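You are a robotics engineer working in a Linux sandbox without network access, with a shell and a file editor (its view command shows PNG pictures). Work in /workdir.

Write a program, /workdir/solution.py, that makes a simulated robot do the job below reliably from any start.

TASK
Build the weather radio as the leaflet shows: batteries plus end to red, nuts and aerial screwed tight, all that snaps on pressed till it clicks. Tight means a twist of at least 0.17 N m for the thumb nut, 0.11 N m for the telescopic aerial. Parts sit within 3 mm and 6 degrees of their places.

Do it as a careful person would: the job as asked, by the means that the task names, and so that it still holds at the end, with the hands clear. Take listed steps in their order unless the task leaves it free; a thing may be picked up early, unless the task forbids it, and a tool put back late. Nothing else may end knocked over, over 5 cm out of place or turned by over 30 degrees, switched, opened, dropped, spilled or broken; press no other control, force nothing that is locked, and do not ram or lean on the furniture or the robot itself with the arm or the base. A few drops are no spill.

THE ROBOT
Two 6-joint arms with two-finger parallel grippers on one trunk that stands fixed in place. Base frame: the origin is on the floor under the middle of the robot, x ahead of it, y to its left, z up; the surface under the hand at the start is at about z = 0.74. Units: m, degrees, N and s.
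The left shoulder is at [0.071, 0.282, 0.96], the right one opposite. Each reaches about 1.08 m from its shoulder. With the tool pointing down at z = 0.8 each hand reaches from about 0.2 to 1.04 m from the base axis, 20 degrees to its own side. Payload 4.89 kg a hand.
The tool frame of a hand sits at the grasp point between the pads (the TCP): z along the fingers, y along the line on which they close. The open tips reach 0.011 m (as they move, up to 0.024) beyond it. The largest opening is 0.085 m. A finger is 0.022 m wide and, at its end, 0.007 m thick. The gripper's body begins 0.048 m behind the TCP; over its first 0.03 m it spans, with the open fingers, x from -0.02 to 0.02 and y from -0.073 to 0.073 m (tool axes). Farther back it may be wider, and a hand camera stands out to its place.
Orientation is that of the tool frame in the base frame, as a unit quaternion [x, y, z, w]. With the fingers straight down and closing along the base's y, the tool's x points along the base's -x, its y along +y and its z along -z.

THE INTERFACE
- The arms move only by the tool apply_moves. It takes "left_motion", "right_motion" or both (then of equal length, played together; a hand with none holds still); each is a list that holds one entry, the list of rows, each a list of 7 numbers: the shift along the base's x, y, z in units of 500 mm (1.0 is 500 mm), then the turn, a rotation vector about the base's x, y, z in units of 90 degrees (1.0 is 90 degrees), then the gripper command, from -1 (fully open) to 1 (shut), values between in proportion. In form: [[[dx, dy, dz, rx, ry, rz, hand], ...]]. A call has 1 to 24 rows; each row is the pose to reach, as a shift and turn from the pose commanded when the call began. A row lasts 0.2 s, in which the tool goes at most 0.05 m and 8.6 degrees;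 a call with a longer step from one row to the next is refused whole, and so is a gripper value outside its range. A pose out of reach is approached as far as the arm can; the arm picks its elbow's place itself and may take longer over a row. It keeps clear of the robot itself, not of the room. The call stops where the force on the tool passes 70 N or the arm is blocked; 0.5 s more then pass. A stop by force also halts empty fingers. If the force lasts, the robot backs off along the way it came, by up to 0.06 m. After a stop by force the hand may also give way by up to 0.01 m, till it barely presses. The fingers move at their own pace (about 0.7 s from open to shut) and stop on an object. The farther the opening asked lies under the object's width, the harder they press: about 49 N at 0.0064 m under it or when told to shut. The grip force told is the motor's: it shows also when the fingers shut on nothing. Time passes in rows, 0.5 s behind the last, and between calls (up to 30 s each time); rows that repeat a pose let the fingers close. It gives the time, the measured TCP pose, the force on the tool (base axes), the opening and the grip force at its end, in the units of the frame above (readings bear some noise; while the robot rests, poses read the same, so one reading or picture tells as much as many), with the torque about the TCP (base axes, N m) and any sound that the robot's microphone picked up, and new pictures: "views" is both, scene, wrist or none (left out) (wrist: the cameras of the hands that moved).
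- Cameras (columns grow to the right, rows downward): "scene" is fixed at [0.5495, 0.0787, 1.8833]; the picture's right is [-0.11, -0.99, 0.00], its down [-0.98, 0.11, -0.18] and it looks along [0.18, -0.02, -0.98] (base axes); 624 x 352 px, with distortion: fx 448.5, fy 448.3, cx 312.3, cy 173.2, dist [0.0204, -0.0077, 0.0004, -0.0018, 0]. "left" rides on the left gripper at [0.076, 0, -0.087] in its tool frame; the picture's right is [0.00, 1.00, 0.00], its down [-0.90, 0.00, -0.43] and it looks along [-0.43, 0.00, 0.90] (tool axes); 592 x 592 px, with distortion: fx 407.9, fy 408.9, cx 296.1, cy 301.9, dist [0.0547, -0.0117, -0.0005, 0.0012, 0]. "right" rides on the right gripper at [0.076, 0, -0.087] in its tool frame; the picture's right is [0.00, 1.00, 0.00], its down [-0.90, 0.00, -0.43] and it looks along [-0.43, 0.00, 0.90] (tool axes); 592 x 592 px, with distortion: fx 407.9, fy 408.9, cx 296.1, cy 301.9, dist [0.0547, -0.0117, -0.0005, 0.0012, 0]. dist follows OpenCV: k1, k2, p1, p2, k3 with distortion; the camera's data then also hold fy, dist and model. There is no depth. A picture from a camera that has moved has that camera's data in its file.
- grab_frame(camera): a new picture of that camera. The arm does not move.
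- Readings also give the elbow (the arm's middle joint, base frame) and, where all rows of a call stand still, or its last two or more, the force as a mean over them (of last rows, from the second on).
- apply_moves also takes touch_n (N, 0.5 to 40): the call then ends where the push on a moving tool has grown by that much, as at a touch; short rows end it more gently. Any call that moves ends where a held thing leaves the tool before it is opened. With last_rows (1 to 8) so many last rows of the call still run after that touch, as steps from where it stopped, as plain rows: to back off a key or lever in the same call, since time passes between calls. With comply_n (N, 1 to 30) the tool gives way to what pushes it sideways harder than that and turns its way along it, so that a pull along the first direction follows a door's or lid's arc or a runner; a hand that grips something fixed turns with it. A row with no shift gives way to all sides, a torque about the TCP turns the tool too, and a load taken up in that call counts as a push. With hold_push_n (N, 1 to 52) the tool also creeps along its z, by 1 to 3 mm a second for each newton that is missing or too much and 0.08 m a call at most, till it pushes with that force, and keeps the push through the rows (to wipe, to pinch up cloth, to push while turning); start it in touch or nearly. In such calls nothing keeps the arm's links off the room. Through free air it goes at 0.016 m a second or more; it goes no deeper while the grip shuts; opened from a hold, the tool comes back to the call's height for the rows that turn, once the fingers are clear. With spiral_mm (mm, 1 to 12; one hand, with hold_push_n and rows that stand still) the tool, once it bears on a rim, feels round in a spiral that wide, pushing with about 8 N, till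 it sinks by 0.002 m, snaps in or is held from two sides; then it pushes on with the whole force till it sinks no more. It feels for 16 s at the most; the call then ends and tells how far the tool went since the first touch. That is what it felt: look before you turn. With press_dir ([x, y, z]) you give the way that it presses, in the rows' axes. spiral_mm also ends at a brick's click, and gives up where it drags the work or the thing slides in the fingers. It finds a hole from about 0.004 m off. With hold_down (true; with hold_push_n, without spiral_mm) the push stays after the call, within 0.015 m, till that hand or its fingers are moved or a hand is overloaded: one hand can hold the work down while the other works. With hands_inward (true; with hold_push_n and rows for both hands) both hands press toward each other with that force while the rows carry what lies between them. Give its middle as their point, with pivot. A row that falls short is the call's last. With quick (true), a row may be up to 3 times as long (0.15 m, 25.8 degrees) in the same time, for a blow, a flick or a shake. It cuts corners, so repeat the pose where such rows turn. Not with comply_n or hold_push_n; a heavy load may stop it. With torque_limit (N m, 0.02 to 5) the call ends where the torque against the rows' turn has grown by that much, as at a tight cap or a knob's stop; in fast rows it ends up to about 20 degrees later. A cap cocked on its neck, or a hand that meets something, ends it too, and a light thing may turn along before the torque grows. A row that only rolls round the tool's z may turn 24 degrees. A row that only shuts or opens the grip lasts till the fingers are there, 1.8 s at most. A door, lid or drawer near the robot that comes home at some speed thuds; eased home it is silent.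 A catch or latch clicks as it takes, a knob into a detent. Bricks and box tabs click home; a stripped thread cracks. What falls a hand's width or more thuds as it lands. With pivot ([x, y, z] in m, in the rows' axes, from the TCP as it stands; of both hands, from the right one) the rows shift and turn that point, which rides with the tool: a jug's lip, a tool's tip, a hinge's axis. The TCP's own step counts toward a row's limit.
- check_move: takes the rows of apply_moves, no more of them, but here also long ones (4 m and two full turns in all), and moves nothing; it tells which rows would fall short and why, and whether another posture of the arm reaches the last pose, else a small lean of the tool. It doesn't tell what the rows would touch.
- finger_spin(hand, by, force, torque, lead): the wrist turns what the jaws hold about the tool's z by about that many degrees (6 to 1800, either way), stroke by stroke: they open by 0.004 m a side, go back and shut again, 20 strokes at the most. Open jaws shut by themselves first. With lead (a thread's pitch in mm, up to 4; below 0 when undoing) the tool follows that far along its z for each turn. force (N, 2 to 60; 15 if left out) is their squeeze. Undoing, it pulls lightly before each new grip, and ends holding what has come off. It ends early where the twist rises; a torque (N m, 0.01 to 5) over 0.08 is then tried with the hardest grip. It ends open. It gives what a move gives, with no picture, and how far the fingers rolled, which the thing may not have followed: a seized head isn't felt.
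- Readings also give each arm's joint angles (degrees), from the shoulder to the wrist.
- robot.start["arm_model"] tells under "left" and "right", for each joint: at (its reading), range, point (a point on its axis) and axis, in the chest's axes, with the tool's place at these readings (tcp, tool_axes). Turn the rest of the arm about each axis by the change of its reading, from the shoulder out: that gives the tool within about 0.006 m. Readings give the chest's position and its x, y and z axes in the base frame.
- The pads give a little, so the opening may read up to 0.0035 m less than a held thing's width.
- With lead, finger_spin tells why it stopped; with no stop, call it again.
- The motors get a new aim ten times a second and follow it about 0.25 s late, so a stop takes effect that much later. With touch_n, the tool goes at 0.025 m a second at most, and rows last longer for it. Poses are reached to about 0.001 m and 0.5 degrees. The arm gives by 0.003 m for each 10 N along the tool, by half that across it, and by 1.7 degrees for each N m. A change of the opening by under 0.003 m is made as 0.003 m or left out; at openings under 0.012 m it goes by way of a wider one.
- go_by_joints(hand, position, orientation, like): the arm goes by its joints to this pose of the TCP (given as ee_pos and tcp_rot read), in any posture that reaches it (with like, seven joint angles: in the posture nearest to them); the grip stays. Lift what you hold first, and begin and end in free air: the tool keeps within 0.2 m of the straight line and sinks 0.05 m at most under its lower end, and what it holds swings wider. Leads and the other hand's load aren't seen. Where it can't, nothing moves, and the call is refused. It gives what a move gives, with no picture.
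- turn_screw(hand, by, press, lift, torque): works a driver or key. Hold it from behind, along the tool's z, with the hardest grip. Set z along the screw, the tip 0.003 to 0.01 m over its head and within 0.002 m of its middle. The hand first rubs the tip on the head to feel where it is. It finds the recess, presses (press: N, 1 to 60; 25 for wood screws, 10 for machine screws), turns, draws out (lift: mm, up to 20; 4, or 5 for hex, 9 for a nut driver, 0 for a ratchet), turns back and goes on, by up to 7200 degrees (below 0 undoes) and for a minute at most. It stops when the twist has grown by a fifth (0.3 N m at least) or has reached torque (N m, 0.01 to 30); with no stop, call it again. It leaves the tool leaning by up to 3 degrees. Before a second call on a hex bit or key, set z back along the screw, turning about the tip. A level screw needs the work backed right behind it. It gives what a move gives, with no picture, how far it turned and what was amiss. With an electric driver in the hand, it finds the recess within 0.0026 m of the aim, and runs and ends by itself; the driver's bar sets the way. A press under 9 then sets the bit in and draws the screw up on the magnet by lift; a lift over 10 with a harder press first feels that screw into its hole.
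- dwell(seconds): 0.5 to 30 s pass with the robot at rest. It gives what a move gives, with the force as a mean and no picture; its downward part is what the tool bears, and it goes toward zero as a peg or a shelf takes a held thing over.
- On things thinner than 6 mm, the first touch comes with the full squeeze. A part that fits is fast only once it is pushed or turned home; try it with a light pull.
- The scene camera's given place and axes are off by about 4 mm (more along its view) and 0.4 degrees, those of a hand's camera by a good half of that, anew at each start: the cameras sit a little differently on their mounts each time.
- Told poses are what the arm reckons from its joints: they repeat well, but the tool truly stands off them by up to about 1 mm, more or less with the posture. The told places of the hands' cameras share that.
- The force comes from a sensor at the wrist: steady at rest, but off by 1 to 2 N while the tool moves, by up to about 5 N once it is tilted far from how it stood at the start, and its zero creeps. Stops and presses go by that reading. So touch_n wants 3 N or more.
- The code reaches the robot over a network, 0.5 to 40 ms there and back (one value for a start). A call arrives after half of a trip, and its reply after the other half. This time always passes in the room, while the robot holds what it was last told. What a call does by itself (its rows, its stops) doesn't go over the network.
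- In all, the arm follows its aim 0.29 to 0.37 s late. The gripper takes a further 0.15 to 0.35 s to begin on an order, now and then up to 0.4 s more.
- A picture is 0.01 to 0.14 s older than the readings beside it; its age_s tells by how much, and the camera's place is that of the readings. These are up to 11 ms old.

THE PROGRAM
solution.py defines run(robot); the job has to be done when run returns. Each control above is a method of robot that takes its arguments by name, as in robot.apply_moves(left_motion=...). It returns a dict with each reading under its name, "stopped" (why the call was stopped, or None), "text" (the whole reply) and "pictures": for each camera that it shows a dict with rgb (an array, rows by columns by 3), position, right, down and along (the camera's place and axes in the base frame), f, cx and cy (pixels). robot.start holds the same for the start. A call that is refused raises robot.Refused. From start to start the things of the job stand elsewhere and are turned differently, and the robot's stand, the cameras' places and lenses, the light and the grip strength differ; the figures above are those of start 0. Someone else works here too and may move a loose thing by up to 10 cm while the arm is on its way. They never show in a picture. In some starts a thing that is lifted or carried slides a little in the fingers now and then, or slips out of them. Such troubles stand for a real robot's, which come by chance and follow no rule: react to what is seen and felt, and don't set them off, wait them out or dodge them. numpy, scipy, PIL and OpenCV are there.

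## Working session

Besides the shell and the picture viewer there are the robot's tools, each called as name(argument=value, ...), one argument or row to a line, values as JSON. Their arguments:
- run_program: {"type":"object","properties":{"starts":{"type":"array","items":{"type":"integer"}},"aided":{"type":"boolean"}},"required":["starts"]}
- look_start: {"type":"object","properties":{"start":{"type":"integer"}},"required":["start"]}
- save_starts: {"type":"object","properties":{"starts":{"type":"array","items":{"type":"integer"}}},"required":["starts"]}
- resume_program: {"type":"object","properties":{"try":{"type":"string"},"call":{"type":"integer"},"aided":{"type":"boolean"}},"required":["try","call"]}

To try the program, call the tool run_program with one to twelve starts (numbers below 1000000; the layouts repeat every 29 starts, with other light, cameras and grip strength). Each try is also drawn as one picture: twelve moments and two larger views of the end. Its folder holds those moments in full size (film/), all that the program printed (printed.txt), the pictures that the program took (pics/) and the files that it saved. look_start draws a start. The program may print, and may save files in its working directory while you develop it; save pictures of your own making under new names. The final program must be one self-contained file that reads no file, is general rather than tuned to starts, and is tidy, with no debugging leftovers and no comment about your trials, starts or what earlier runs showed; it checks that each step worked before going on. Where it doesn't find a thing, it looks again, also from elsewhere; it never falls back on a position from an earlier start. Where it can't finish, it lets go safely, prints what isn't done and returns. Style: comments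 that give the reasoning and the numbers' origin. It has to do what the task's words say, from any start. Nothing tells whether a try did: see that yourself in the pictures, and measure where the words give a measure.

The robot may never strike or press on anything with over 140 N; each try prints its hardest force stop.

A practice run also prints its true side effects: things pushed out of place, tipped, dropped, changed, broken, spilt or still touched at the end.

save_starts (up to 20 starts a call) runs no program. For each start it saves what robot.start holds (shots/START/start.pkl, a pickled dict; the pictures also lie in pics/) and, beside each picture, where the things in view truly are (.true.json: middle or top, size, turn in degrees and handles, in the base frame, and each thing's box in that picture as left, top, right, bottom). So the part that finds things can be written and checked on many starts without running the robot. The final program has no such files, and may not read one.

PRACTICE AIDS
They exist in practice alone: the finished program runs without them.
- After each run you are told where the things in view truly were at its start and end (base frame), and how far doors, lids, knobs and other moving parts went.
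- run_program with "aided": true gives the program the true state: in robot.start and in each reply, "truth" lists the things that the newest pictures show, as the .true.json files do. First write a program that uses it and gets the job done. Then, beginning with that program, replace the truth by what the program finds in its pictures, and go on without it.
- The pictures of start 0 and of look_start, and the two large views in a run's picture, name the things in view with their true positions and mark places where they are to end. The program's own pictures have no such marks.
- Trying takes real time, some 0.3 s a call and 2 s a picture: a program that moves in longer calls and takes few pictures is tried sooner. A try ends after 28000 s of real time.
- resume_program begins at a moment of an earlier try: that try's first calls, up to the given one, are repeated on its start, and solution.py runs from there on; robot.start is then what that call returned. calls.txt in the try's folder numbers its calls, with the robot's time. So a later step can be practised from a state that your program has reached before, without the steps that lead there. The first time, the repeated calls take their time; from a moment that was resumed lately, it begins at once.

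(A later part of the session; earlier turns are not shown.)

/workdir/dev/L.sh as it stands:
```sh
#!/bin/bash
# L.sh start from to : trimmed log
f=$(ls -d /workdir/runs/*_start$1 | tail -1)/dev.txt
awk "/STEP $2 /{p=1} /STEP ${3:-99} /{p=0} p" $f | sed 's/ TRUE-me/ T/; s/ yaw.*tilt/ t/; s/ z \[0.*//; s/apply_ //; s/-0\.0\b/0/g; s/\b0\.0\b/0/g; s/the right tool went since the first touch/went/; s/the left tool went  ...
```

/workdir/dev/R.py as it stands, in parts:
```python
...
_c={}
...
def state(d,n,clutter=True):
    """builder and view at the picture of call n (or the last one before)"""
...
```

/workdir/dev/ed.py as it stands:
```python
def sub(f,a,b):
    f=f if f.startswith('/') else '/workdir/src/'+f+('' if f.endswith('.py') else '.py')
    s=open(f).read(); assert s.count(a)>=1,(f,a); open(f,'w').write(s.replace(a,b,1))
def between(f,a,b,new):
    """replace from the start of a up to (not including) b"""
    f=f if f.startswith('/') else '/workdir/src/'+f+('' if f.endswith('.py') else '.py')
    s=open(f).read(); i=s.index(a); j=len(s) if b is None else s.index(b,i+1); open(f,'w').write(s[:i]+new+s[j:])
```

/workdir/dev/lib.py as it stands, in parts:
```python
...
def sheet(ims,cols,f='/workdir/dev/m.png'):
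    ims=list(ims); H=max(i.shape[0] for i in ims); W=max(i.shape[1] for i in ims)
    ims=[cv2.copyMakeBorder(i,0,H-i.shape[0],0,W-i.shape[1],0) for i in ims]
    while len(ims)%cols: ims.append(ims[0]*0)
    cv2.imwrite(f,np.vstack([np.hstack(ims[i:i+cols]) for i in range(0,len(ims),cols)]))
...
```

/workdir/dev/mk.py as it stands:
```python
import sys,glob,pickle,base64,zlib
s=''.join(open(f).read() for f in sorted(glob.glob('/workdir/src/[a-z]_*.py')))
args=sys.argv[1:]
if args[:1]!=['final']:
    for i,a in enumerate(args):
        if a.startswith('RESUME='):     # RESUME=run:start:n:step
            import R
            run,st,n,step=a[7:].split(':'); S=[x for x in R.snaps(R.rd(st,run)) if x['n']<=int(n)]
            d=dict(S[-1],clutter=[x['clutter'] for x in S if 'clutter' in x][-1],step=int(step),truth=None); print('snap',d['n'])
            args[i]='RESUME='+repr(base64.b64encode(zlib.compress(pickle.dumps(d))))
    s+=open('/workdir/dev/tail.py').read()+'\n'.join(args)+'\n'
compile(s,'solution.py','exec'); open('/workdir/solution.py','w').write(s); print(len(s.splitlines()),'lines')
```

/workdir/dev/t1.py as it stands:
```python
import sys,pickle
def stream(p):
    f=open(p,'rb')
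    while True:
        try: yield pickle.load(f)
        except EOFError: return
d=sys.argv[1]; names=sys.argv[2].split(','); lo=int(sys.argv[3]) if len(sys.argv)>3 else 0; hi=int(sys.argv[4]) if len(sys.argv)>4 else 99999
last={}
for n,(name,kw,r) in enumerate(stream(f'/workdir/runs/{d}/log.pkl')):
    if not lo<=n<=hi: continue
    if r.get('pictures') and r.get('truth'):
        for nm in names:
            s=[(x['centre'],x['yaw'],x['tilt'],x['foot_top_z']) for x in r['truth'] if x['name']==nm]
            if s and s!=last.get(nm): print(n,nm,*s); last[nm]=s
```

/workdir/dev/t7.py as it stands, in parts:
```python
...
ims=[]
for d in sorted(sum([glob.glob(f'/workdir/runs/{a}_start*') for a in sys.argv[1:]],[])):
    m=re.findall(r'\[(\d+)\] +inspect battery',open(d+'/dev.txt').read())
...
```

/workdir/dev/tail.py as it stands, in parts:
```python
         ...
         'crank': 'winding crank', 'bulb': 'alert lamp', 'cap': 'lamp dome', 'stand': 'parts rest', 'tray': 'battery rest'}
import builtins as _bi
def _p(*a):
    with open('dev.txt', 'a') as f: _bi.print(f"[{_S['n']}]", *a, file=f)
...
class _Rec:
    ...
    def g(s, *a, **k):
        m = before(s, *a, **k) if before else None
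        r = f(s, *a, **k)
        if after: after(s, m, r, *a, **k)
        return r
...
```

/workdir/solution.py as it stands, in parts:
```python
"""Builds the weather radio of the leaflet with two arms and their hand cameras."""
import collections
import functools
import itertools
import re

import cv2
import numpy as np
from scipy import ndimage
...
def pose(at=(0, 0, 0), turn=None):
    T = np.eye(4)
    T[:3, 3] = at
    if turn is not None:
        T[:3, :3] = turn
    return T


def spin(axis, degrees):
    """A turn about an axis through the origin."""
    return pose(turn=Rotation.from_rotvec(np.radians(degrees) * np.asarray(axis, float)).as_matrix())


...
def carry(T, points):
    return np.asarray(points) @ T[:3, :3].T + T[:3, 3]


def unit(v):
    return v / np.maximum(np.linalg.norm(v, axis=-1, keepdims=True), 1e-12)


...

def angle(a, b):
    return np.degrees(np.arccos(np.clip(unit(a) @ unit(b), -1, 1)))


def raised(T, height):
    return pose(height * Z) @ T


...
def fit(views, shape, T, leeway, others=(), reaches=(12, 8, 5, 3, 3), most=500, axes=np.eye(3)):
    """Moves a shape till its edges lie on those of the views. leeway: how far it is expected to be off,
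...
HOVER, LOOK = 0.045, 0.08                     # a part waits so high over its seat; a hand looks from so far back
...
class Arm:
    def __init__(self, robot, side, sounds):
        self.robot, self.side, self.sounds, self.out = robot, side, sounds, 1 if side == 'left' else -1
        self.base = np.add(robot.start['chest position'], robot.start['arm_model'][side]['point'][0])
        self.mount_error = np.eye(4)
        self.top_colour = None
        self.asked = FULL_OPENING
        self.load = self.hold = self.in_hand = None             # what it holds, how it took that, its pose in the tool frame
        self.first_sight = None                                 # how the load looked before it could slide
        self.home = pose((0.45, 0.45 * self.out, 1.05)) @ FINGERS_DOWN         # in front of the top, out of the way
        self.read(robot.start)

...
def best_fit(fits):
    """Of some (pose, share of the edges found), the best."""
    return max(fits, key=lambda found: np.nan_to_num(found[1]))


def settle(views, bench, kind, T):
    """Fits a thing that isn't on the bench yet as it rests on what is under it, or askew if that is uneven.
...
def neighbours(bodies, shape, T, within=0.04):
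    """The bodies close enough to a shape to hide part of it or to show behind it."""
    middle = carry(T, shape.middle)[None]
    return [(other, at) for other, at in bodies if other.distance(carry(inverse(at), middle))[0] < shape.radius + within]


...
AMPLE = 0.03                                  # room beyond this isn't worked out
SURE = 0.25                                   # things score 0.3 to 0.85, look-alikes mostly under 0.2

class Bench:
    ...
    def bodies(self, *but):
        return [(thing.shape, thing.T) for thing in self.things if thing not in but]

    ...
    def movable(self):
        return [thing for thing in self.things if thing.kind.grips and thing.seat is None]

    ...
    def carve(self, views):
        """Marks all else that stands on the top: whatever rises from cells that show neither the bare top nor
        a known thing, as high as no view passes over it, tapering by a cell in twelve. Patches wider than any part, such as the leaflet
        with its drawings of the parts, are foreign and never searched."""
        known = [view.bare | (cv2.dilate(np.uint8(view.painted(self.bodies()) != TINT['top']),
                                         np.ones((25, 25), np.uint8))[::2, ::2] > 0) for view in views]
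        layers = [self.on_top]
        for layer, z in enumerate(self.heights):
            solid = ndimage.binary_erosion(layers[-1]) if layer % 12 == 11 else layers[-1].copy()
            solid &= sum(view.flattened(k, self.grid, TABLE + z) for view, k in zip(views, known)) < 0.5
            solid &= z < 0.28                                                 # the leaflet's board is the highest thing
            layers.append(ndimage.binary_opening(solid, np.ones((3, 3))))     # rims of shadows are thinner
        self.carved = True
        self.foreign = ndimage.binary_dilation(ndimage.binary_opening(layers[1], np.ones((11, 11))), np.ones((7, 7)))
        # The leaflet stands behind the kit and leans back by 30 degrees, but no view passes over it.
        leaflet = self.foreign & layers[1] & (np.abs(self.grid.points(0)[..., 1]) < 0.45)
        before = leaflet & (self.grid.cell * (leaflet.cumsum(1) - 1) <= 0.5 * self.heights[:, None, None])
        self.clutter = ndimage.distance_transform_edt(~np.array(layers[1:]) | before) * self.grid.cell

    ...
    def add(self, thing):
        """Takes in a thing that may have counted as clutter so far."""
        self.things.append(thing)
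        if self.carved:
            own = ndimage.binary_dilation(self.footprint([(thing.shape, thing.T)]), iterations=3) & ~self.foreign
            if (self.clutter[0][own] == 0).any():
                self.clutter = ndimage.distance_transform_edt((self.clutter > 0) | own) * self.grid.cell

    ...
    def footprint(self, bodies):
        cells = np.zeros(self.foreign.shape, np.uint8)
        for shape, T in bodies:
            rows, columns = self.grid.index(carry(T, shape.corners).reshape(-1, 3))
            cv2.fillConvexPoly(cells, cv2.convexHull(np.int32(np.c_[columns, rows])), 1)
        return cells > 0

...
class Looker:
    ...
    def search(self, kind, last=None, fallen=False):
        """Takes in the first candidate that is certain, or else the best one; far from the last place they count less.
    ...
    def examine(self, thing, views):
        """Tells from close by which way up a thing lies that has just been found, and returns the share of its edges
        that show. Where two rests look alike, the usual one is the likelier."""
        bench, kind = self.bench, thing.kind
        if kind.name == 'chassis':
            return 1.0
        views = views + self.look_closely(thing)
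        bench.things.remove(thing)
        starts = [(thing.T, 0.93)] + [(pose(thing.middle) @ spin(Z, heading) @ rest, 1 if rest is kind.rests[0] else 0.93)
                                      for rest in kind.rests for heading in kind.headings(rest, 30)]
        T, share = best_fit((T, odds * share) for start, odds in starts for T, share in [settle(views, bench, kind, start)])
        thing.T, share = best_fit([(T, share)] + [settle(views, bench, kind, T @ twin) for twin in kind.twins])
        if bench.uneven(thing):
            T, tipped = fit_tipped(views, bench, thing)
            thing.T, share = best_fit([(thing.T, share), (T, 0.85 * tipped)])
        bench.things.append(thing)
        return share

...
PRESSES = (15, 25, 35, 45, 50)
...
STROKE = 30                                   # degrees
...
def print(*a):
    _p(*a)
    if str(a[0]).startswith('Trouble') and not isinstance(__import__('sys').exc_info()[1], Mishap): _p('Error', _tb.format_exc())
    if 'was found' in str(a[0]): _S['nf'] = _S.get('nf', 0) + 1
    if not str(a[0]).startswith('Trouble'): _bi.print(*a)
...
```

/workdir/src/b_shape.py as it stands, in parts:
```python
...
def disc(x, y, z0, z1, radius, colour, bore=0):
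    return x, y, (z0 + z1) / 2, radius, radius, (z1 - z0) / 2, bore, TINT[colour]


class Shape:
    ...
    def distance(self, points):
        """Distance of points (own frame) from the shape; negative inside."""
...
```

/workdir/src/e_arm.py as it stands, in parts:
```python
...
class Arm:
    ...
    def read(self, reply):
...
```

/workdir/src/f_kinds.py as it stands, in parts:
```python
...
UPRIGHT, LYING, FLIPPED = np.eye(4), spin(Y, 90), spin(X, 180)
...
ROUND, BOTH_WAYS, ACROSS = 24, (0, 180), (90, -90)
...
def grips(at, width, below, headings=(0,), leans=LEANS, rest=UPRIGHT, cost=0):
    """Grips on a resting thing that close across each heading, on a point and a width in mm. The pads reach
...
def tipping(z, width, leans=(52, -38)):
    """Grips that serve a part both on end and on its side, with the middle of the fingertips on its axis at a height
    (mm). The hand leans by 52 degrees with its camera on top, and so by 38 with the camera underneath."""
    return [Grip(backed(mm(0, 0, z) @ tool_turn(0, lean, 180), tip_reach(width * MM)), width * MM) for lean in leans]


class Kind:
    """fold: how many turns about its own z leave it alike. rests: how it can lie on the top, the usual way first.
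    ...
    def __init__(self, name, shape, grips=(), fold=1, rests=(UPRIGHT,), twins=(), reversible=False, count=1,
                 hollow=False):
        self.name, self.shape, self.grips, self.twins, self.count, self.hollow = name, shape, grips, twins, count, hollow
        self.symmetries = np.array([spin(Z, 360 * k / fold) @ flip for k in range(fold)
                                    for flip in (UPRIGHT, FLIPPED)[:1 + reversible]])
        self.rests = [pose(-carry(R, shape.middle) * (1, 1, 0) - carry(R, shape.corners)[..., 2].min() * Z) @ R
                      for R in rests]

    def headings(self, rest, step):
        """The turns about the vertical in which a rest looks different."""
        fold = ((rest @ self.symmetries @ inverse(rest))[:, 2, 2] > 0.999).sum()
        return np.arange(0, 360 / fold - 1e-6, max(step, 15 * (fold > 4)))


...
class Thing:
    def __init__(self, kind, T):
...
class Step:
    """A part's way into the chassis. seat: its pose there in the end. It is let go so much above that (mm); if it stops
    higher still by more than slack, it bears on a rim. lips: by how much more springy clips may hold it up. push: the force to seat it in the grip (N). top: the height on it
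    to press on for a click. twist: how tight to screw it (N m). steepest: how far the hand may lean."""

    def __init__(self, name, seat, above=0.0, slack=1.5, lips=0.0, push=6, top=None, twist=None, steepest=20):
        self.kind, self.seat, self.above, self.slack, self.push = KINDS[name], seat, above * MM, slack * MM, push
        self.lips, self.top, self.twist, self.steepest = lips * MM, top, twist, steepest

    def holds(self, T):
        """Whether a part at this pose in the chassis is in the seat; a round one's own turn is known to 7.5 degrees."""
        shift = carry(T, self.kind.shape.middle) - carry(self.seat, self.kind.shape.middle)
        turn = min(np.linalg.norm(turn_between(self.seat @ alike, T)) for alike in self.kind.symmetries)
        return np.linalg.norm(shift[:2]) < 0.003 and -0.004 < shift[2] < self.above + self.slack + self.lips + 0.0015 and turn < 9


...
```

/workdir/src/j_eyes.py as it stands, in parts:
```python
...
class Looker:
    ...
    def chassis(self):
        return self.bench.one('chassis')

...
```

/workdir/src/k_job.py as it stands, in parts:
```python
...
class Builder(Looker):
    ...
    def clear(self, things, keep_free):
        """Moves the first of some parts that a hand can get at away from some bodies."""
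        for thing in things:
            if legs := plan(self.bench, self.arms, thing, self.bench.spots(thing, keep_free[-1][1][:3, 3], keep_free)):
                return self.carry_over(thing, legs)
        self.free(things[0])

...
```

View /workdir/dev/m.png

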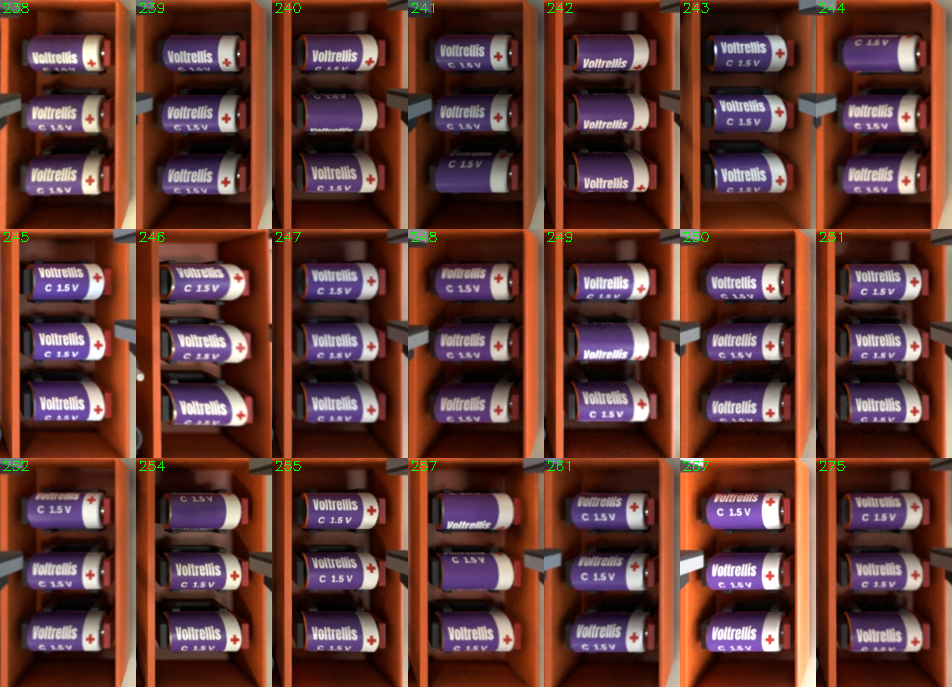

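```bash
cd /workdir/dev; python t1.py 041_start257 "winding crank" 0 700 | tail -3 | sed 's/0\././g'; ./L.sh 257 14 15 | tail -7 | cut -c1-120; cat > t8.py <<'E'
from R import *
import re,sys,R
ims=[]
for d in sorted(sum([glob.glob(f'/workdir/runs/{a}_start*') for a in sys.argv[1:]],[])):
    m=re.findall(r'\[(\d+)\] +inspect cap',open(d+'/dev.txt').read())
    if not m: continue
    B,v=state(d,int(m[-1]),False); T=B.chassis.T
    im=cv2.resize(np.uint8(np.clip(v.rgb*1.1,0,255))[:450,:,::-1],None,fx=0.42,fy=0.42,interpolation=cv2.INTER_AREA); cv2.putText(im,d[-3:],(2,12),0,0.45,(0,255,0),1); ims.append(im); R._c.clear()
sheet(ims,5)
E
OPENBLAS_NUM_THREADS=1 python t8.py 041; ./L.sh 257 9 10 | grep -i "finger" | cut -c1-300; W=330 ./L.sh 257 17 | grep "finger\|torque" | sed 's/ at \[.*\] F/ F/; s/; the commanded.*//'| cut -c1-260
```

```text
[522] approach crank l lean 0 w 0 open 0 cost 0 at [0.795 0.13 0.838]
[524] refit chassis 1 0.75 [-0.4 0.4 0][0 0 -0.1] 
[526] l {'touch_': 4} at [794.0 130.5 829.3] F [-0.1 0.9 1.8] tz 0.04 w 0 | touch
[526] top high -1.2 z 829.3
[527] l {'hold_p': 15} at [794.7 130.2 828.9] F [-3.5 2.0 15.5] tz 0.04 w 0 | 
[528] l {'hold_p': 25} at [794.5 130.3 827.9] F [-4.8 4.0 25.1] tz 0.04 w 0 | heard: snap
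[530] eased z 828.2 F [-0.4 0.7 0.7]
[341] l finger {'by': 1440, 'torque': 0.22} at [654.8 76.1 816.5] F [-0.1 -0.3 0.5] tz 0.02 w 0.0381 | fingers rolled: 1050.0
[342] l finger {'by': 1440, 'torque': 0.22} at [654.9 76.2 814.7] F [0.5 0.2 0.4] tz 0.02 w 0.0376 | fingers rolled: 910.0
[343] l finger {'by': 920, 'torque': 0.22} at [655.0 76.3 814.3] F [0.5 0.2 0.4] tz 0.04 w 0.0372 | fingers rolled: 204.0; stopped: twist rose to the torque asked for
[625] r finger {'by': 1440, 'torque': 0.07} F [-0.7 -0.8 -0.2] tz 0.01 w 0.0133 | fingers rolled: 1050.0
[626] r finger {'by': 750, 'torque': 0.07} F [-0.9 -1.0 -0.2] tz 0 w 0.0133 | fingers rolled: 28.0; stopped: twist rose to the torque asked for
[634] l {'torque': 0.21} F [-2.4 2.1 -0.1] tz 0.53 w 0.0177 | 
[638] l {'torque': 0.21} F [-1.4 2.3 0] tz -0.05 w 0.0172 | stopped in row 3 (left hand): the torque grew by the amount asked
[642] l {'torque': 0.21} F [-2.2 2.1 0.1] tz -0.01 w 0.0172 | stopped in row 3 (left hand): the torque grew by the amount asked
```

View /workdir/dev/m.png

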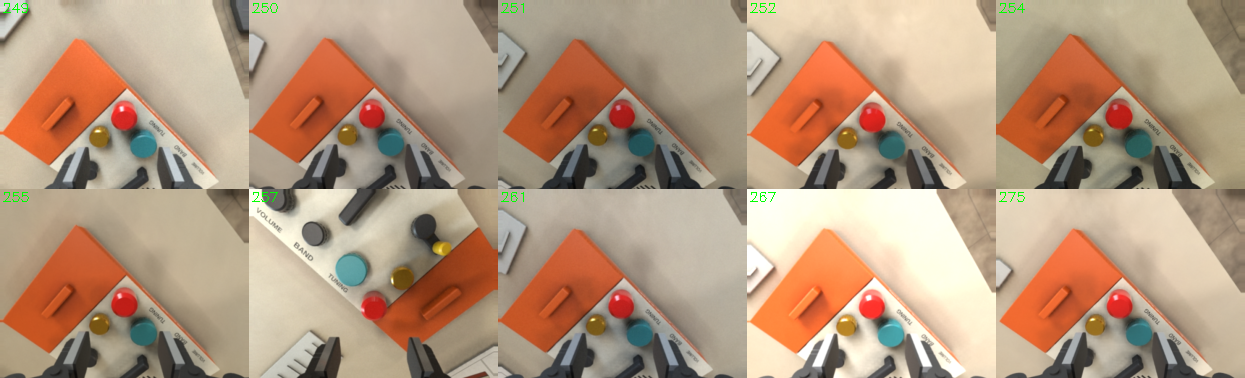

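```bash
cd /workdir/dev; grep -l "crack" ../runs/*/dev.txt | wc -l; grep -ho "heard: .*" ../runs/04*/dev.txt | sed 's/;.*//' | sort | uniq -c; cp -r ../src src_bak7; python mk.py final; cd ..; python -m pyflakes solution.py; awk 'length>120{n++} length>125{m++} length>130{k++} END{print n,m,k}' solution.py; awk 'length>120{print FILENAME":"FNR": "$0}' src/*.py | sed 's/^src\///; s/:  */: /' | cut -c1-12 | tr '\n' ' '; cat src/b_shape.py | grep -n '#\|"""' | cut -c1-170; sed -n '1,/^class View/p;/^class Outline/,$p' src/c_view.py | grep -A1 '#\|"""' | grep -v "^--" | cut -c1-170
```

```text
0
    210 heard: snap
      2 heard: thud
      1 heard: thud, thud
1995 lines
29 10 4
d_parts.py:4 e_arm.py:58: f_kinds.py:8 f_kinds.py:4 f_kinds.py:7 f_kinds.py:9 f_kinds.py:9 f_kinds.py:9 f_kinds.py:1 f_kinds.py:1 f_kinds.py:1 f_kinds.py:1 g_find.py:95 g_find.py:12 h_bench.py:6 h_bench.py:1 i_plan.py:7: i_plan.py:20 i_plan.py:13 i_plan.py:15 j_eyes.py:13 j_eyes.py:17 j_eyes.py:17 j_eyes.py:20 j_eyes.py:25 k_job.py:15: k_job.py:229 k_job.py:260 k_job.py:367 2:# ---------------------------------------------------------------------------------------------
3:# Shapes: unions of boxes and upright cylinders, given in mm
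4:# ---------------------------------------------------------------------------------------------
6:# A tone is the log of brightness, of red over green and of yellow over blue, each relative to the work
7:# top beside it; that takes out the light and the camera's cast. Listed: the usual tone and its spread.
24:PALETTE[TINT['chrome']] *= [[0.65], [1.9]]    # a mirror may be dark or bright; other colours have one shade
50:        """This shape and another one, shifted against it, as one."""
58:        """Edge samples as rows (solid, offset in half sizes, direction), and those on cylinder flanks."""
73:        """Points, directions and solids of all that can show as an edge from the eye (own frame)."""
85:        """For unit rays from the eye (own frame): distance to the first solid (inf if none), and which."""
112:        """Points that fill the box around the shape, at most 2 cm apart."""
118:        """Up to 300 points along its edges."""
123:        """Distance of points (own frame) from the shape; negative inside."""
# ---------------------------------------------------------------------------------------------
# Pictures, and fitting shapes to their edges
# ---------------------------------------------------------------------------------------------

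# Edges are sought in brightness and two colour differences. Brightness counts less, as shadows change it.
CONTRAST = np.array([[0.2, 0.2, 0.2], [1.0, -1.0, 0.0], [0.4, 0.4, -0.8]])
GRAIN = 0.012                                 # a picture's grain makes steps up to this

    return cv2.transform(cv2.log(rgb + 8), TONE)          # the 8 keeps the grain of dark pixels in bounds

    """The edges of a shape that a view should show: those with another colour on either side."""

        """Seeks each edge up to reach pixels aside: offsets in pixels and weights (0: not found)."""
        if not len(self.points):
        # A change of another hue than expected is some other edge, and a nearer edge is the likelier one.
        likeness = np.maximum(rise, 0) / (np.linalg.norm(change, axis=2) + 1e-6)
        # A blurred edge makes about a third of its step within the 2 pixels compared.
        strength = merit[n, k] / (0.25 * np.linalg.norm(step, axis=1))
        """How far each edge moves along its normal, in pixels, per twist of the shape about a point."""
        view, points = self.view, carry(T, self.points)
    """Cauchy weights whose scale shrinks with the search."""
    return weight / (1 + (offset / max(0.7, reach / 3)) ** 2)
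    """Moves a shape till its edges lie on those of the views. leeway: how far it is expected to be off,
    as a shift (m) and a turn (rad) along the axes. Returns the pose and the share of edges found, which is
    NaN if there are hardly any in view."""
    axes = np.kron(np.eye(2), axes)
            w = robust(offset, weight, reach) / 10          # neighbouring samples err alike, some ten in a row
            twist = np.linalg.solve(J.T @ (J * w[:, None]) + stiffness, J.T @ (w * offset) - stiffness @ moved)
    """Finds how the hand cameras truly sit, from views of one shape that stands on the top. Returns its pose.
    The mounts are told to within some 3 mm and 0.3 degrees, which keeps the solution in bounds."""
    stiffness = 1 / np.square([0.02, 0.02, 1e-5, 1e-5, 1e-5, 0.1] + ([0.003] * 3 + [0.005] * 3) * len(arms))
python3.13: No module named pyflakes
```

```bash
cd /workdir; awk 'length>120{print substr(FILENAME,5,1) FNR":"$0}' src/*.py; python - <<'E'
import ast,re,collections
s=open('solution.py').read(); t=ast.parse(s)
words=collections.Counter(re.findall(r'[A-Za-z_]\w*',re.sub(r'"""[\s\S]*?"""|#.*','',s)))
names=set()
for n in ast.walk(t):
    if isinstance(n,(ast.FunctionDef,ast.ClassDef)): names.add(n.name)
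    if isinstance(n,ast.Name) and isinstance(n.ctx,ast.Store): names.add(n.id)
    if isinstance(n,ast.Attribute) and isinstance(n.ctx,ast.Store): names.add(n.attr)
    if isinstance(n,ast.alias): names.add(n.asname or n.name)
print('used once:',[n for n in names if words[n]<2])
for f in ast.walk(t):
    if isinstance(f,ast.FunctionDef):
        loads={n.id for n in ast.walk(f) if isinstance(n,ast.Name) and isinstance(n.ctx,ast.Load)}
        st={n.id for n in ast.walk(f) if isinstance(n,ast.Name) and isinstance(n.ctx,ast.Store)}|{a.arg for a in f.args.args}
        if st-loads-{'_'}: print(f.name,st-loads-{'_'})
E
```

```text
d43:DYNAMO = Shape(box(0, 0, 0, 19.5, 39.8, 39.8, 'blue'), disc(0, 0, 19.5, 30.5, 17, 'steel'), disc(0, 0, 30.5, 53, 2.8, 'steel'))
e58:        self.load = self.hold = self.in_hand = None             # what it holds, how it took that, its pose in the tool frame
f8:ON_EDGE = {side: spin(Y, 10) @ spin(X, 90 * side) for side in (1, -1)}       # the crank's hub is thicker than its handle
f42:        self.name, self.shape, self.grips, self.twins, self.count, self.hollow = name, shape, grips, twins, count, hollow
f75:    return Kind(thing.kind.name, shape, [g._replace(play=0.45 * g.width) for g in ways if g.width < widest], rests=[rest])
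f92:    Kind('tuner board', BOARD, grips((-4, 0, 13), 18, 6.5, BOTH_WAYS + ACROSS) + grips((46, 0, 13), 28, 6.5, BOTH_WAYS)),
f94:    Kind('dynamo', DYNAMO, grips((0, 0, 16), 40, 6.5) + tipping(10, 40) + grips((0, 0, 12), 40, 3, BOTH_WAYS, (0, 15), LYING),
f96:    Kind('ferrite rod', ROD, grips((0, 0, 0), 15.5, 5, rest=LYING) + grips((0, 0, 0), 66, 5, (90,), rest=LYING, cost=0.4),
f104:        for grip in grips((11.2, 1.9 * side, 17), 43.5, 9, ACROSS, rest=rest) + grips((0, 0, 8.2), 16.5, 7, BOTH_WAYS, rest=rest)],
f114:         + grips((0, 0, 20), 13.6, 5, BOTH_WAYS, rest=LYING) + grips((0, 0, 16.7), 33.5, 5.5, ACROSS, rest=LYING, cost=0.6)
f136:    higher still by more than slack, it bears on a rim. lips: by how much more springy clips may hold it up. push: the force to seat it in the grip (N). top: the height on it
f147:        return np.linalg.norm(shift[:2]) < 0.003 and -0.004 < shift[2] < self.above + self.slack + self.lips + 0.0015 and turn < 9
g95:    """Fits a thing that may lean on a rim or a rib, from starts tipped to all sides, and again from the best of them."""
g124:    return [(other, at) for other, at in bodies if other.distance(carry(inverse(at), middle))[0] < shape.radius + within]
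h61:        a known thing, as high as no view passes over it, tapering by a cell in twelve. Patches wider than any part, such as the leaflet
h115:            near = np.flatnonzero(np.linalg.norm(centres - carry(T, shape.middle), axis=1) - radius < shape.radius + AMPLE)
i7:GAPS = {0.022: 0, 0.014: 0.08, 0.008: 0.14, 0.004: 0.5}       # how much wider than a thing the fingers open, at what cost
i20:    lean, tilt = np.degrees(np.arccos(np.clip(-tools[..., 2, 2], -1, 1))), np.degrees(np.arcsin(tools[..., 2, 1].clip(-1, 1)))
i134:    tcp = np.array([step.seat[:3, 3] + (step.kind.grips[0].tool[2, 3] * step.seat[2, 2] + step.above + LOOK) * Z for step in steps])
i153:    margins = [ndimage.distance_transform_edt(~bench.footprint([(t.shape, t.T)])) * bench.grid.cell < 0.02 for t in loose]
j13:GRIPPED = [0.0015, 0.001, 3e-4, 1e-3, 1e-3, 1e-3]         # and, along the tool's axes, of a load that has not been lifted
j176:        starts = [(thing.T, 0.93)] + [(pose(thing.middle) @ spin(Z, heading) @ rest, 1 if rest is kind.rests[0] else 0.93)
j178:        T, share = best_fit((T, odds * share) for start, odds in starts for T, share in [settle(views, bench, kind, start)])
j204:        return [thing for thing in self.bench.things if thing.kind is kind and thing.seat is None] or [self.search(kind)]
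j254:        others = [(finger_shape(arm.opening), arm.T)] + neighbours(self.bench.bodies(arm.load), arm.load.shape, arm.load.T, 0.1)
k15:NUDGES = [(0, 0), (1.2, 0), (-1.2, 0), (0, 1.2), (0, -1.2)]                  # mm; where to try next if a part meets a rim
k229:        for force in PRESSES[:1 if high > step.slack + step.lips + 0.0035 else 4 + thing.stubborn]:       # never hard on a rim
k260:                    for turn in (0, STROKE / 2, STROKE)] for arm in self.arms for grip in FOOT_GRIPS for heading in AROUND]
k367:            except Exception as mishap:                   # a spoilt picture can upset the sums too; the hands must get free
used once: ['angle', 'run']
guesses {'merit'}
```

```bash
cd /workdir/dev; cat > e.py <<'E'
from ed import *
between('a_head', "def angle(a, b)", "def raised", "")
ANG = "def angle(a, b): return np.degrees(np.arccos(np.clip(unit(a) @ unit(b), -1, 1)))\n"
sub('/workdir/dev/tail.py', "import builtins as _bi\n", "import builtins as _bi\n" + ANG)
open('/workdir/dev/lib.py', 'a').write("\n" + ANG)
sub('a_head', '"""Builds the weather radio of the leaflet with two arms and their hand cameras."""', '''"""Builds the weather radio of the leaflet with two arms and their hand cameras.

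Every part is modelled as a few coloured boxes and cylinders. A survey finds the parts by their colours, and the
models' edges are fitted to the pictures to get their poses. Then, in the leaflet's order, each part is looked at
again, gripped (and regripped if no one grip brings it into its seat), felt into place, and pressed till it clicks
or screwed till it is tight. A check that fails raises a Mishap: the hands are freed, what has slipped or been moved
is sought anew, and the step is tried again.
"""''')
sub('d_parts', "'steel'), disc(0, 0, 30.5, 53, 2.8", "'steel'),\n               disc(0, 0, 30.5, 53, 2.8")
sub('e_arm', "self.in_hand = None             # what", "self.in_hand = None       # what")
sub('e_arm', "self.first_sight = None                                 # how", "self.first_sight = None                           # how")
sub('f_kinds', "for side in (1, -1)}       # the crank's hub is thicker than its handle", "for side in (1, -1)}        # the crank, on its hub and handle")
sub('f_kinds', "self.name, self.shape, self.grips, self.twins, self.count, self.hollow = name, shape, grips, twins, count, hollow",
    "self.name, self.shape, self.grips = name, shape, grips\n        self.twins, self.count, self.hollow = twins, count, hollow")
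sub('f_kinds', "    return Kind(thing.kind.name, shape, [g._replace(play=0.45 * g.width) for g in ways if g.width < widest], rests=[rest])",
    "    ways = [grip._replace(play=0.45 * grip.width) for grip in ways if grip.width < widest]\n    return Kind(thing.kind.name, shape, ways, rests=[rest])")
sub('f_kinds', "BOTH_WAYS + ACROSS) + grips((46", "BOTH_WAYS + ACROSS)\n         + grips((46")
sub('f_kinds', "tipping(10, 40) + grips((0, 0, 12), 40, 3, BOTH_WAYS, (0, 15), LYING),\n         4,", "tipping(10, 40)\n         + grips((0, 0, 12), 40, 3, BOTH_WAYS, (0, 15), LYING), 4,")
sub('f_kinds', "rest=LYING) + grips((0, 0, 0), 66, 5, (90,), rest=LYING, cost=0.4),\n         ROUND,", "rest=LYING)\n         + grips((0, 0, 0), 66, 5, (90,), rest=LYING, cost=0.4), ROUND,")
sub('f_kinds', "ACROSS, rest=rest) + grips((0, 0, 8.2), 16.5, 7, BOTH_WAYS, rest=rest)],\n        rests=", "ACROSS, rest=rest)\n        + grips((0, 0, 8.2), 16.5, 7, BOTH_WAYS, rest=rest)], rests=")
sub('f_kinds', "rest=LYING) + grips((0, 0, 16.7)", "rest=LYING)\n         + grips((0, 0, 16.7)")
between('f_kinds', '''    """A part's way into the chassis.''', "    def __init__(self, name, seat", '''    """A part's way into the chassis.

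    seat: its pose there in the end.
    above: how far over the seat it is let go (mm), as a thread or a catch holds it up.
    slack: if it stops higher still by more than this (mm), it bears on a rim.
    lips: by how much more springy clips may hold it up (mm).
    push: the force to seat it with while it is in the grip (N).
    top: for a part that snaps on, the height on it to press on (mm).
    twist: for a part that is screwed, how tight the task wants it (N m).
    steepest: how far the hand may lean (degrees).
    """

''')
sub('f_kinds', "        return np.linalg.norm(shift[:2]) < 0.003 and -0.004 < shift[2] < self.above + self.slack + self.lips + 0.0015 and turn < 9",
    "        highest = self.above + self.slack + self.lips + 0.0015\n        return np.linalg.norm(shift[:2]) < 0.003 and -0.004 < shift[2] < highest and turn < 9")
sub('g_find', "from starts tipped to all sides, and again from the best of them.", "beginning tipped to every side, and again from the best fit.")
sub('g_find', "for other, at in bodies if other.distance(", "for other, at in bodies\n            if other.distance(")
between('h_bench', "        a known thing, as high as no view", "        known = [view.bare", '''        a known thing, as high as no view passes over it, tapering by a cell in twelve. Patches wider than any part,
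        such as the leaflet with its drawings of the parts, are foreign and never searched."""
''')
sub('h_bench', "            near = np.flatnonzero(np.linalg.norm(centres - carry(T, shape.middle), axis=1) - radius < shape.radius + AMPLE)",
    "            apart = np.linalg.norm(centres - carry(T, shape.middle), axis=1)\n            near = np.flatnonzero(apart - radius < shape.radius + AMPLE)")
sub('h_bench', "# things score 0.3 to 0.85, look-alikes mostly under 0.2", "# the merit of a find whose colours and edges each match by half")
sub('i_plan', "0.004: 0.5}       # how much wider than a thing the fingers open, at what cost", "0.004: 0.5}     # how much wider than a thing to open, at what cost")
sub('i_plan', "    lean, tilt = np.degrees(np.arccos(np.clip(-tools[..., 2, 2], -1, 1))), np.degrees(np.arcsin(tools[..., 2, 1].clip(-1, 1)))",
    "    lean = np.degrees(np.arccos(np.clip(-tools[..., 2, 2], -1, 1)))\n    tilt = np.degrees(np.arcsin(np.clip(tools[..., 2, 1], -1, 1)))")
sub('i_plan', "+ step.above + LOOK) * Z for step in steps])", "+ step.above + LOOK) * Z\n                    for step in steps])")
sub('i_plan', "bench.footprint([(t.shape, t.T)])) * bench.grid.cell < 0.02 for t in loose]", "bench.footprint([(thing.shape, thing.T)])) * bench.grid.cell < 0.02\n               for thing in loose]")
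sub('j_eyes', "of a load that has not been lifted", "of a load before the lift")
between('j_eyes', "        starts = [(thing.T, 0.93)]", "        thing.T, share = best_fit([(T, share)] + [settle", '''        starts = [(thing.T, 0.93)]
        starts += [(pose(thing.middle) @ spin(Z, heading) @ rest, 1 if rest is kind.rests[0] else 0.93)
                   for rest in kind.rests for heading in kind.headings(rest, 30)]
        fits = [(*settle(views, bench, kind, start), odds) for start, odds in starts]
        T, share = best_fit((T, odds * share) for T, share, odds in fits)
''')
sub('j_eyes', "        return [thing for thing in self.bench.things if thing.kind is kind and thing.seat is None] or [self.search(kind)]",
    "        return [thing for thing in self.bench.movable() if thing.kind is kind] or [self.search(kind)]")
sub('j_eyes', "arm.T)] + neighbours(self.bench.bodies(arm.load)", "arm.T)]\n        others += neighbours(self.bench.bodies(arm.load)")
sub('k_job', "NUDGES = [(0, 0), (1.2, 0), (-1.2, 0), (0, 1.2), (0, -1.2)]                  # mm;", "NUDGES = [(0, 0), (-1.2, 0), (1.2, 0), (0, -1.2), (0, 1.2)]       # mm;")
sub('k_job', "        for force in PRESSES[:1 if high > step.slack + step.lips + 0.0035 else 4 + thing.stubborn]:       # never hard on a rim",
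    "        on_rim = high > step.slack + step.lips + 0.0035   # there it is never pressed hard\n        for force in PRESSES[:1 if on_rim else 4 + thing.stubborn]:")
sub('k_job', "STROKE / 2, STROKE)] for arm in self.arms", "STROKE / 2, STROKE)]\n                   for arm in self.arms")
sub('k_job', "# a spoilt picture can upset the sums too; the hands must get free", "# whatever went wrong, the hands must get free")
E
python e.py; python mk.py final; cd ..; awk 'length>120' solution.py; python -c "
import runpy; g=runpy.run_path('solution.py'); print(len(g['STEPS']),'steps')"; grep -n "open(\|pickle\|truth\|print(" solution.py; diff <(cat dev/src_bak7/*.py) <(cat src/*.py) | grep -c '^[<>]'; sed -n '44,48p' src/b_shape.py;  sed -n '100,122p' src/f_kinds.py
```

```text
2022 lines
18 steps
1058:        x, y, _ = points[self.footprint(self.bodies())].T
1083:        free = ~self.foreign & ~self.footprint(large)
1115:            own = ndimage.binary_dilation(self.footprint([(thing.shape, thing.T)]), iterations=3) & ~self.foreign
1148:    def footprint(self, bodies):
1157:        return np.minimum(ndimage.distance_transform_edt(self.safe & ~self.footprint(bodies)) * self.grid.cell,
1171:                cells = self.footprint([(thing.shape, pose(points[row, column]) @ turned)])
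1332:        bench.footprint(bench.bodies(*bench.radio(), *loose)), iterations=2)
1334:    margins = [ndimage.distance_transform_edt(~bench.footprint([(thing.shape, thing.T)])) * bench.grid.cell < 0.02
1336:    under = bench.footprint([(chassis.shape, chassis.T)])
1341:            swept = bench.footprint([(chassis.shape, T) for T in way]) & ~under
2000:                print(f'Trouble: {mishap}.')
2022:    print('Not done: ' + ', '.join(step.kind.name for step in left) if left else 'The radio is built.')
113
        self.corners = self.centre[:, None] + self.half[:, None] * np.where(
            self.round[:, None, None], ring, np.sign(ring + 1e-9))
        self.spacing = spacing * MM
        self._sample_edges()

         + grips((0, 0, 0), 66, 5, (90,), rest=LYING, cost=0.4), ROUND, [LYING], reversible=True),
    Kind('battery', BATTERY, grips((0, 0, 0), 25, 6.2, BOTH_WAYS, rest=LYING)
         + grips((0, 0, 0), 50, 9, ACROSS, rest=LYING, cost=0.4), ROUND, [LYING, UPRIGHT, FLIPPED], [FLIPPED], count=3),
    squat('tuning knob', TUNING_KNOB, 9, 33.6, 6),
    squat('cap', CAP, 17, 29.5, 6),
    Kind('crank', CRANK, grips((0, 0, 9.5), 22, 6, BOTH_WAYS, (0, 15, -15)) + [
        grip for side, rest in ON_EDGE.items()
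        for grip in grips((11.2, 1.9 * side, 17), 43.5, 9, ACROSS, rest=rest)
        + grips((0, 0, 8.2), 16.5, 7, BOTH_WAYS, rest=rest)], rests=[*ON_EDGE.values(), UPRIGHT]),
    squat('thumb nut', NUT, 8.5, 24.8, 5.2, count=2),
    squat('small knob', SMALL_KNOB, 9, 22, 6, count=2),
    Kind('aerial', AERIAL, grips((0, 0, 95), 8, 11, leans=(0, 15, 30)) + tipping(15, 17.6)
         + grips((0, 0, 20), 17.6, 5, BOTH_WAYS, (0, 15), LYING)
         + [grip for z in (50, 75) for grip in grips((0, 0, z), 8, 3.5, BOTH_WAYS, (0, 15), LYING, z / 100)],
         ROUND, [UPRIGHT, LYING]),
    # Taken near its tip and leaning towards its base, the lying bulb can be turned upright in the same grip.
    Kind('bulb', BULB, grips((0, 0, 29.5), 13.6, 6, leans=(-23, -45), rest=LYING)
         + grips((0, 0, 20), 13.6, 5, BOTH_WAYS, rest=LYING)
         + grips((0, 0, 16.7), 33.5, 5.5, ACROSS, rest=LYING, cost=0.6)
         + grips((0, 0, 27), 13.6, 5, leans=(0, 15, 30), cost=0.3), ROUND, [LYING, UPRIGHT], [mm(0, 0, 41) @ FLIPPED]))}


class Thing:
```

```bash
cd /workdir; python - <<'E'
import ast,builtins
t=ast.parse(open('solution.py').read()); d=set(dir(builtins))
for n in ast.walk(t):
    if isinstance(n,(ast.FunctionDef,ast.ClassDef)): d.add(n.name)
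    if isinstance(n,ast.Name) and isinstance(n.ctx,ast.Store): d.add(n.id)
    if isinstance(n,ast.arg): d.add(n.arg)
    if isinstance(n,ast.alias): d.add(n.asname or n.name)
    if isinstance(n,ast.ExceptHandler): d.add(n.name)
print('undefined:',{n.id for n in ast.walk(t) if isinstance(n,ast.Name)}-d)
E
md5sum solution.py; cp solution.py dev/final_v1.py; cp -r src dev/src_bak8
```

```text
undefined: set()
1c8da535e7a32951dc110703fbd32629  solution.py
```

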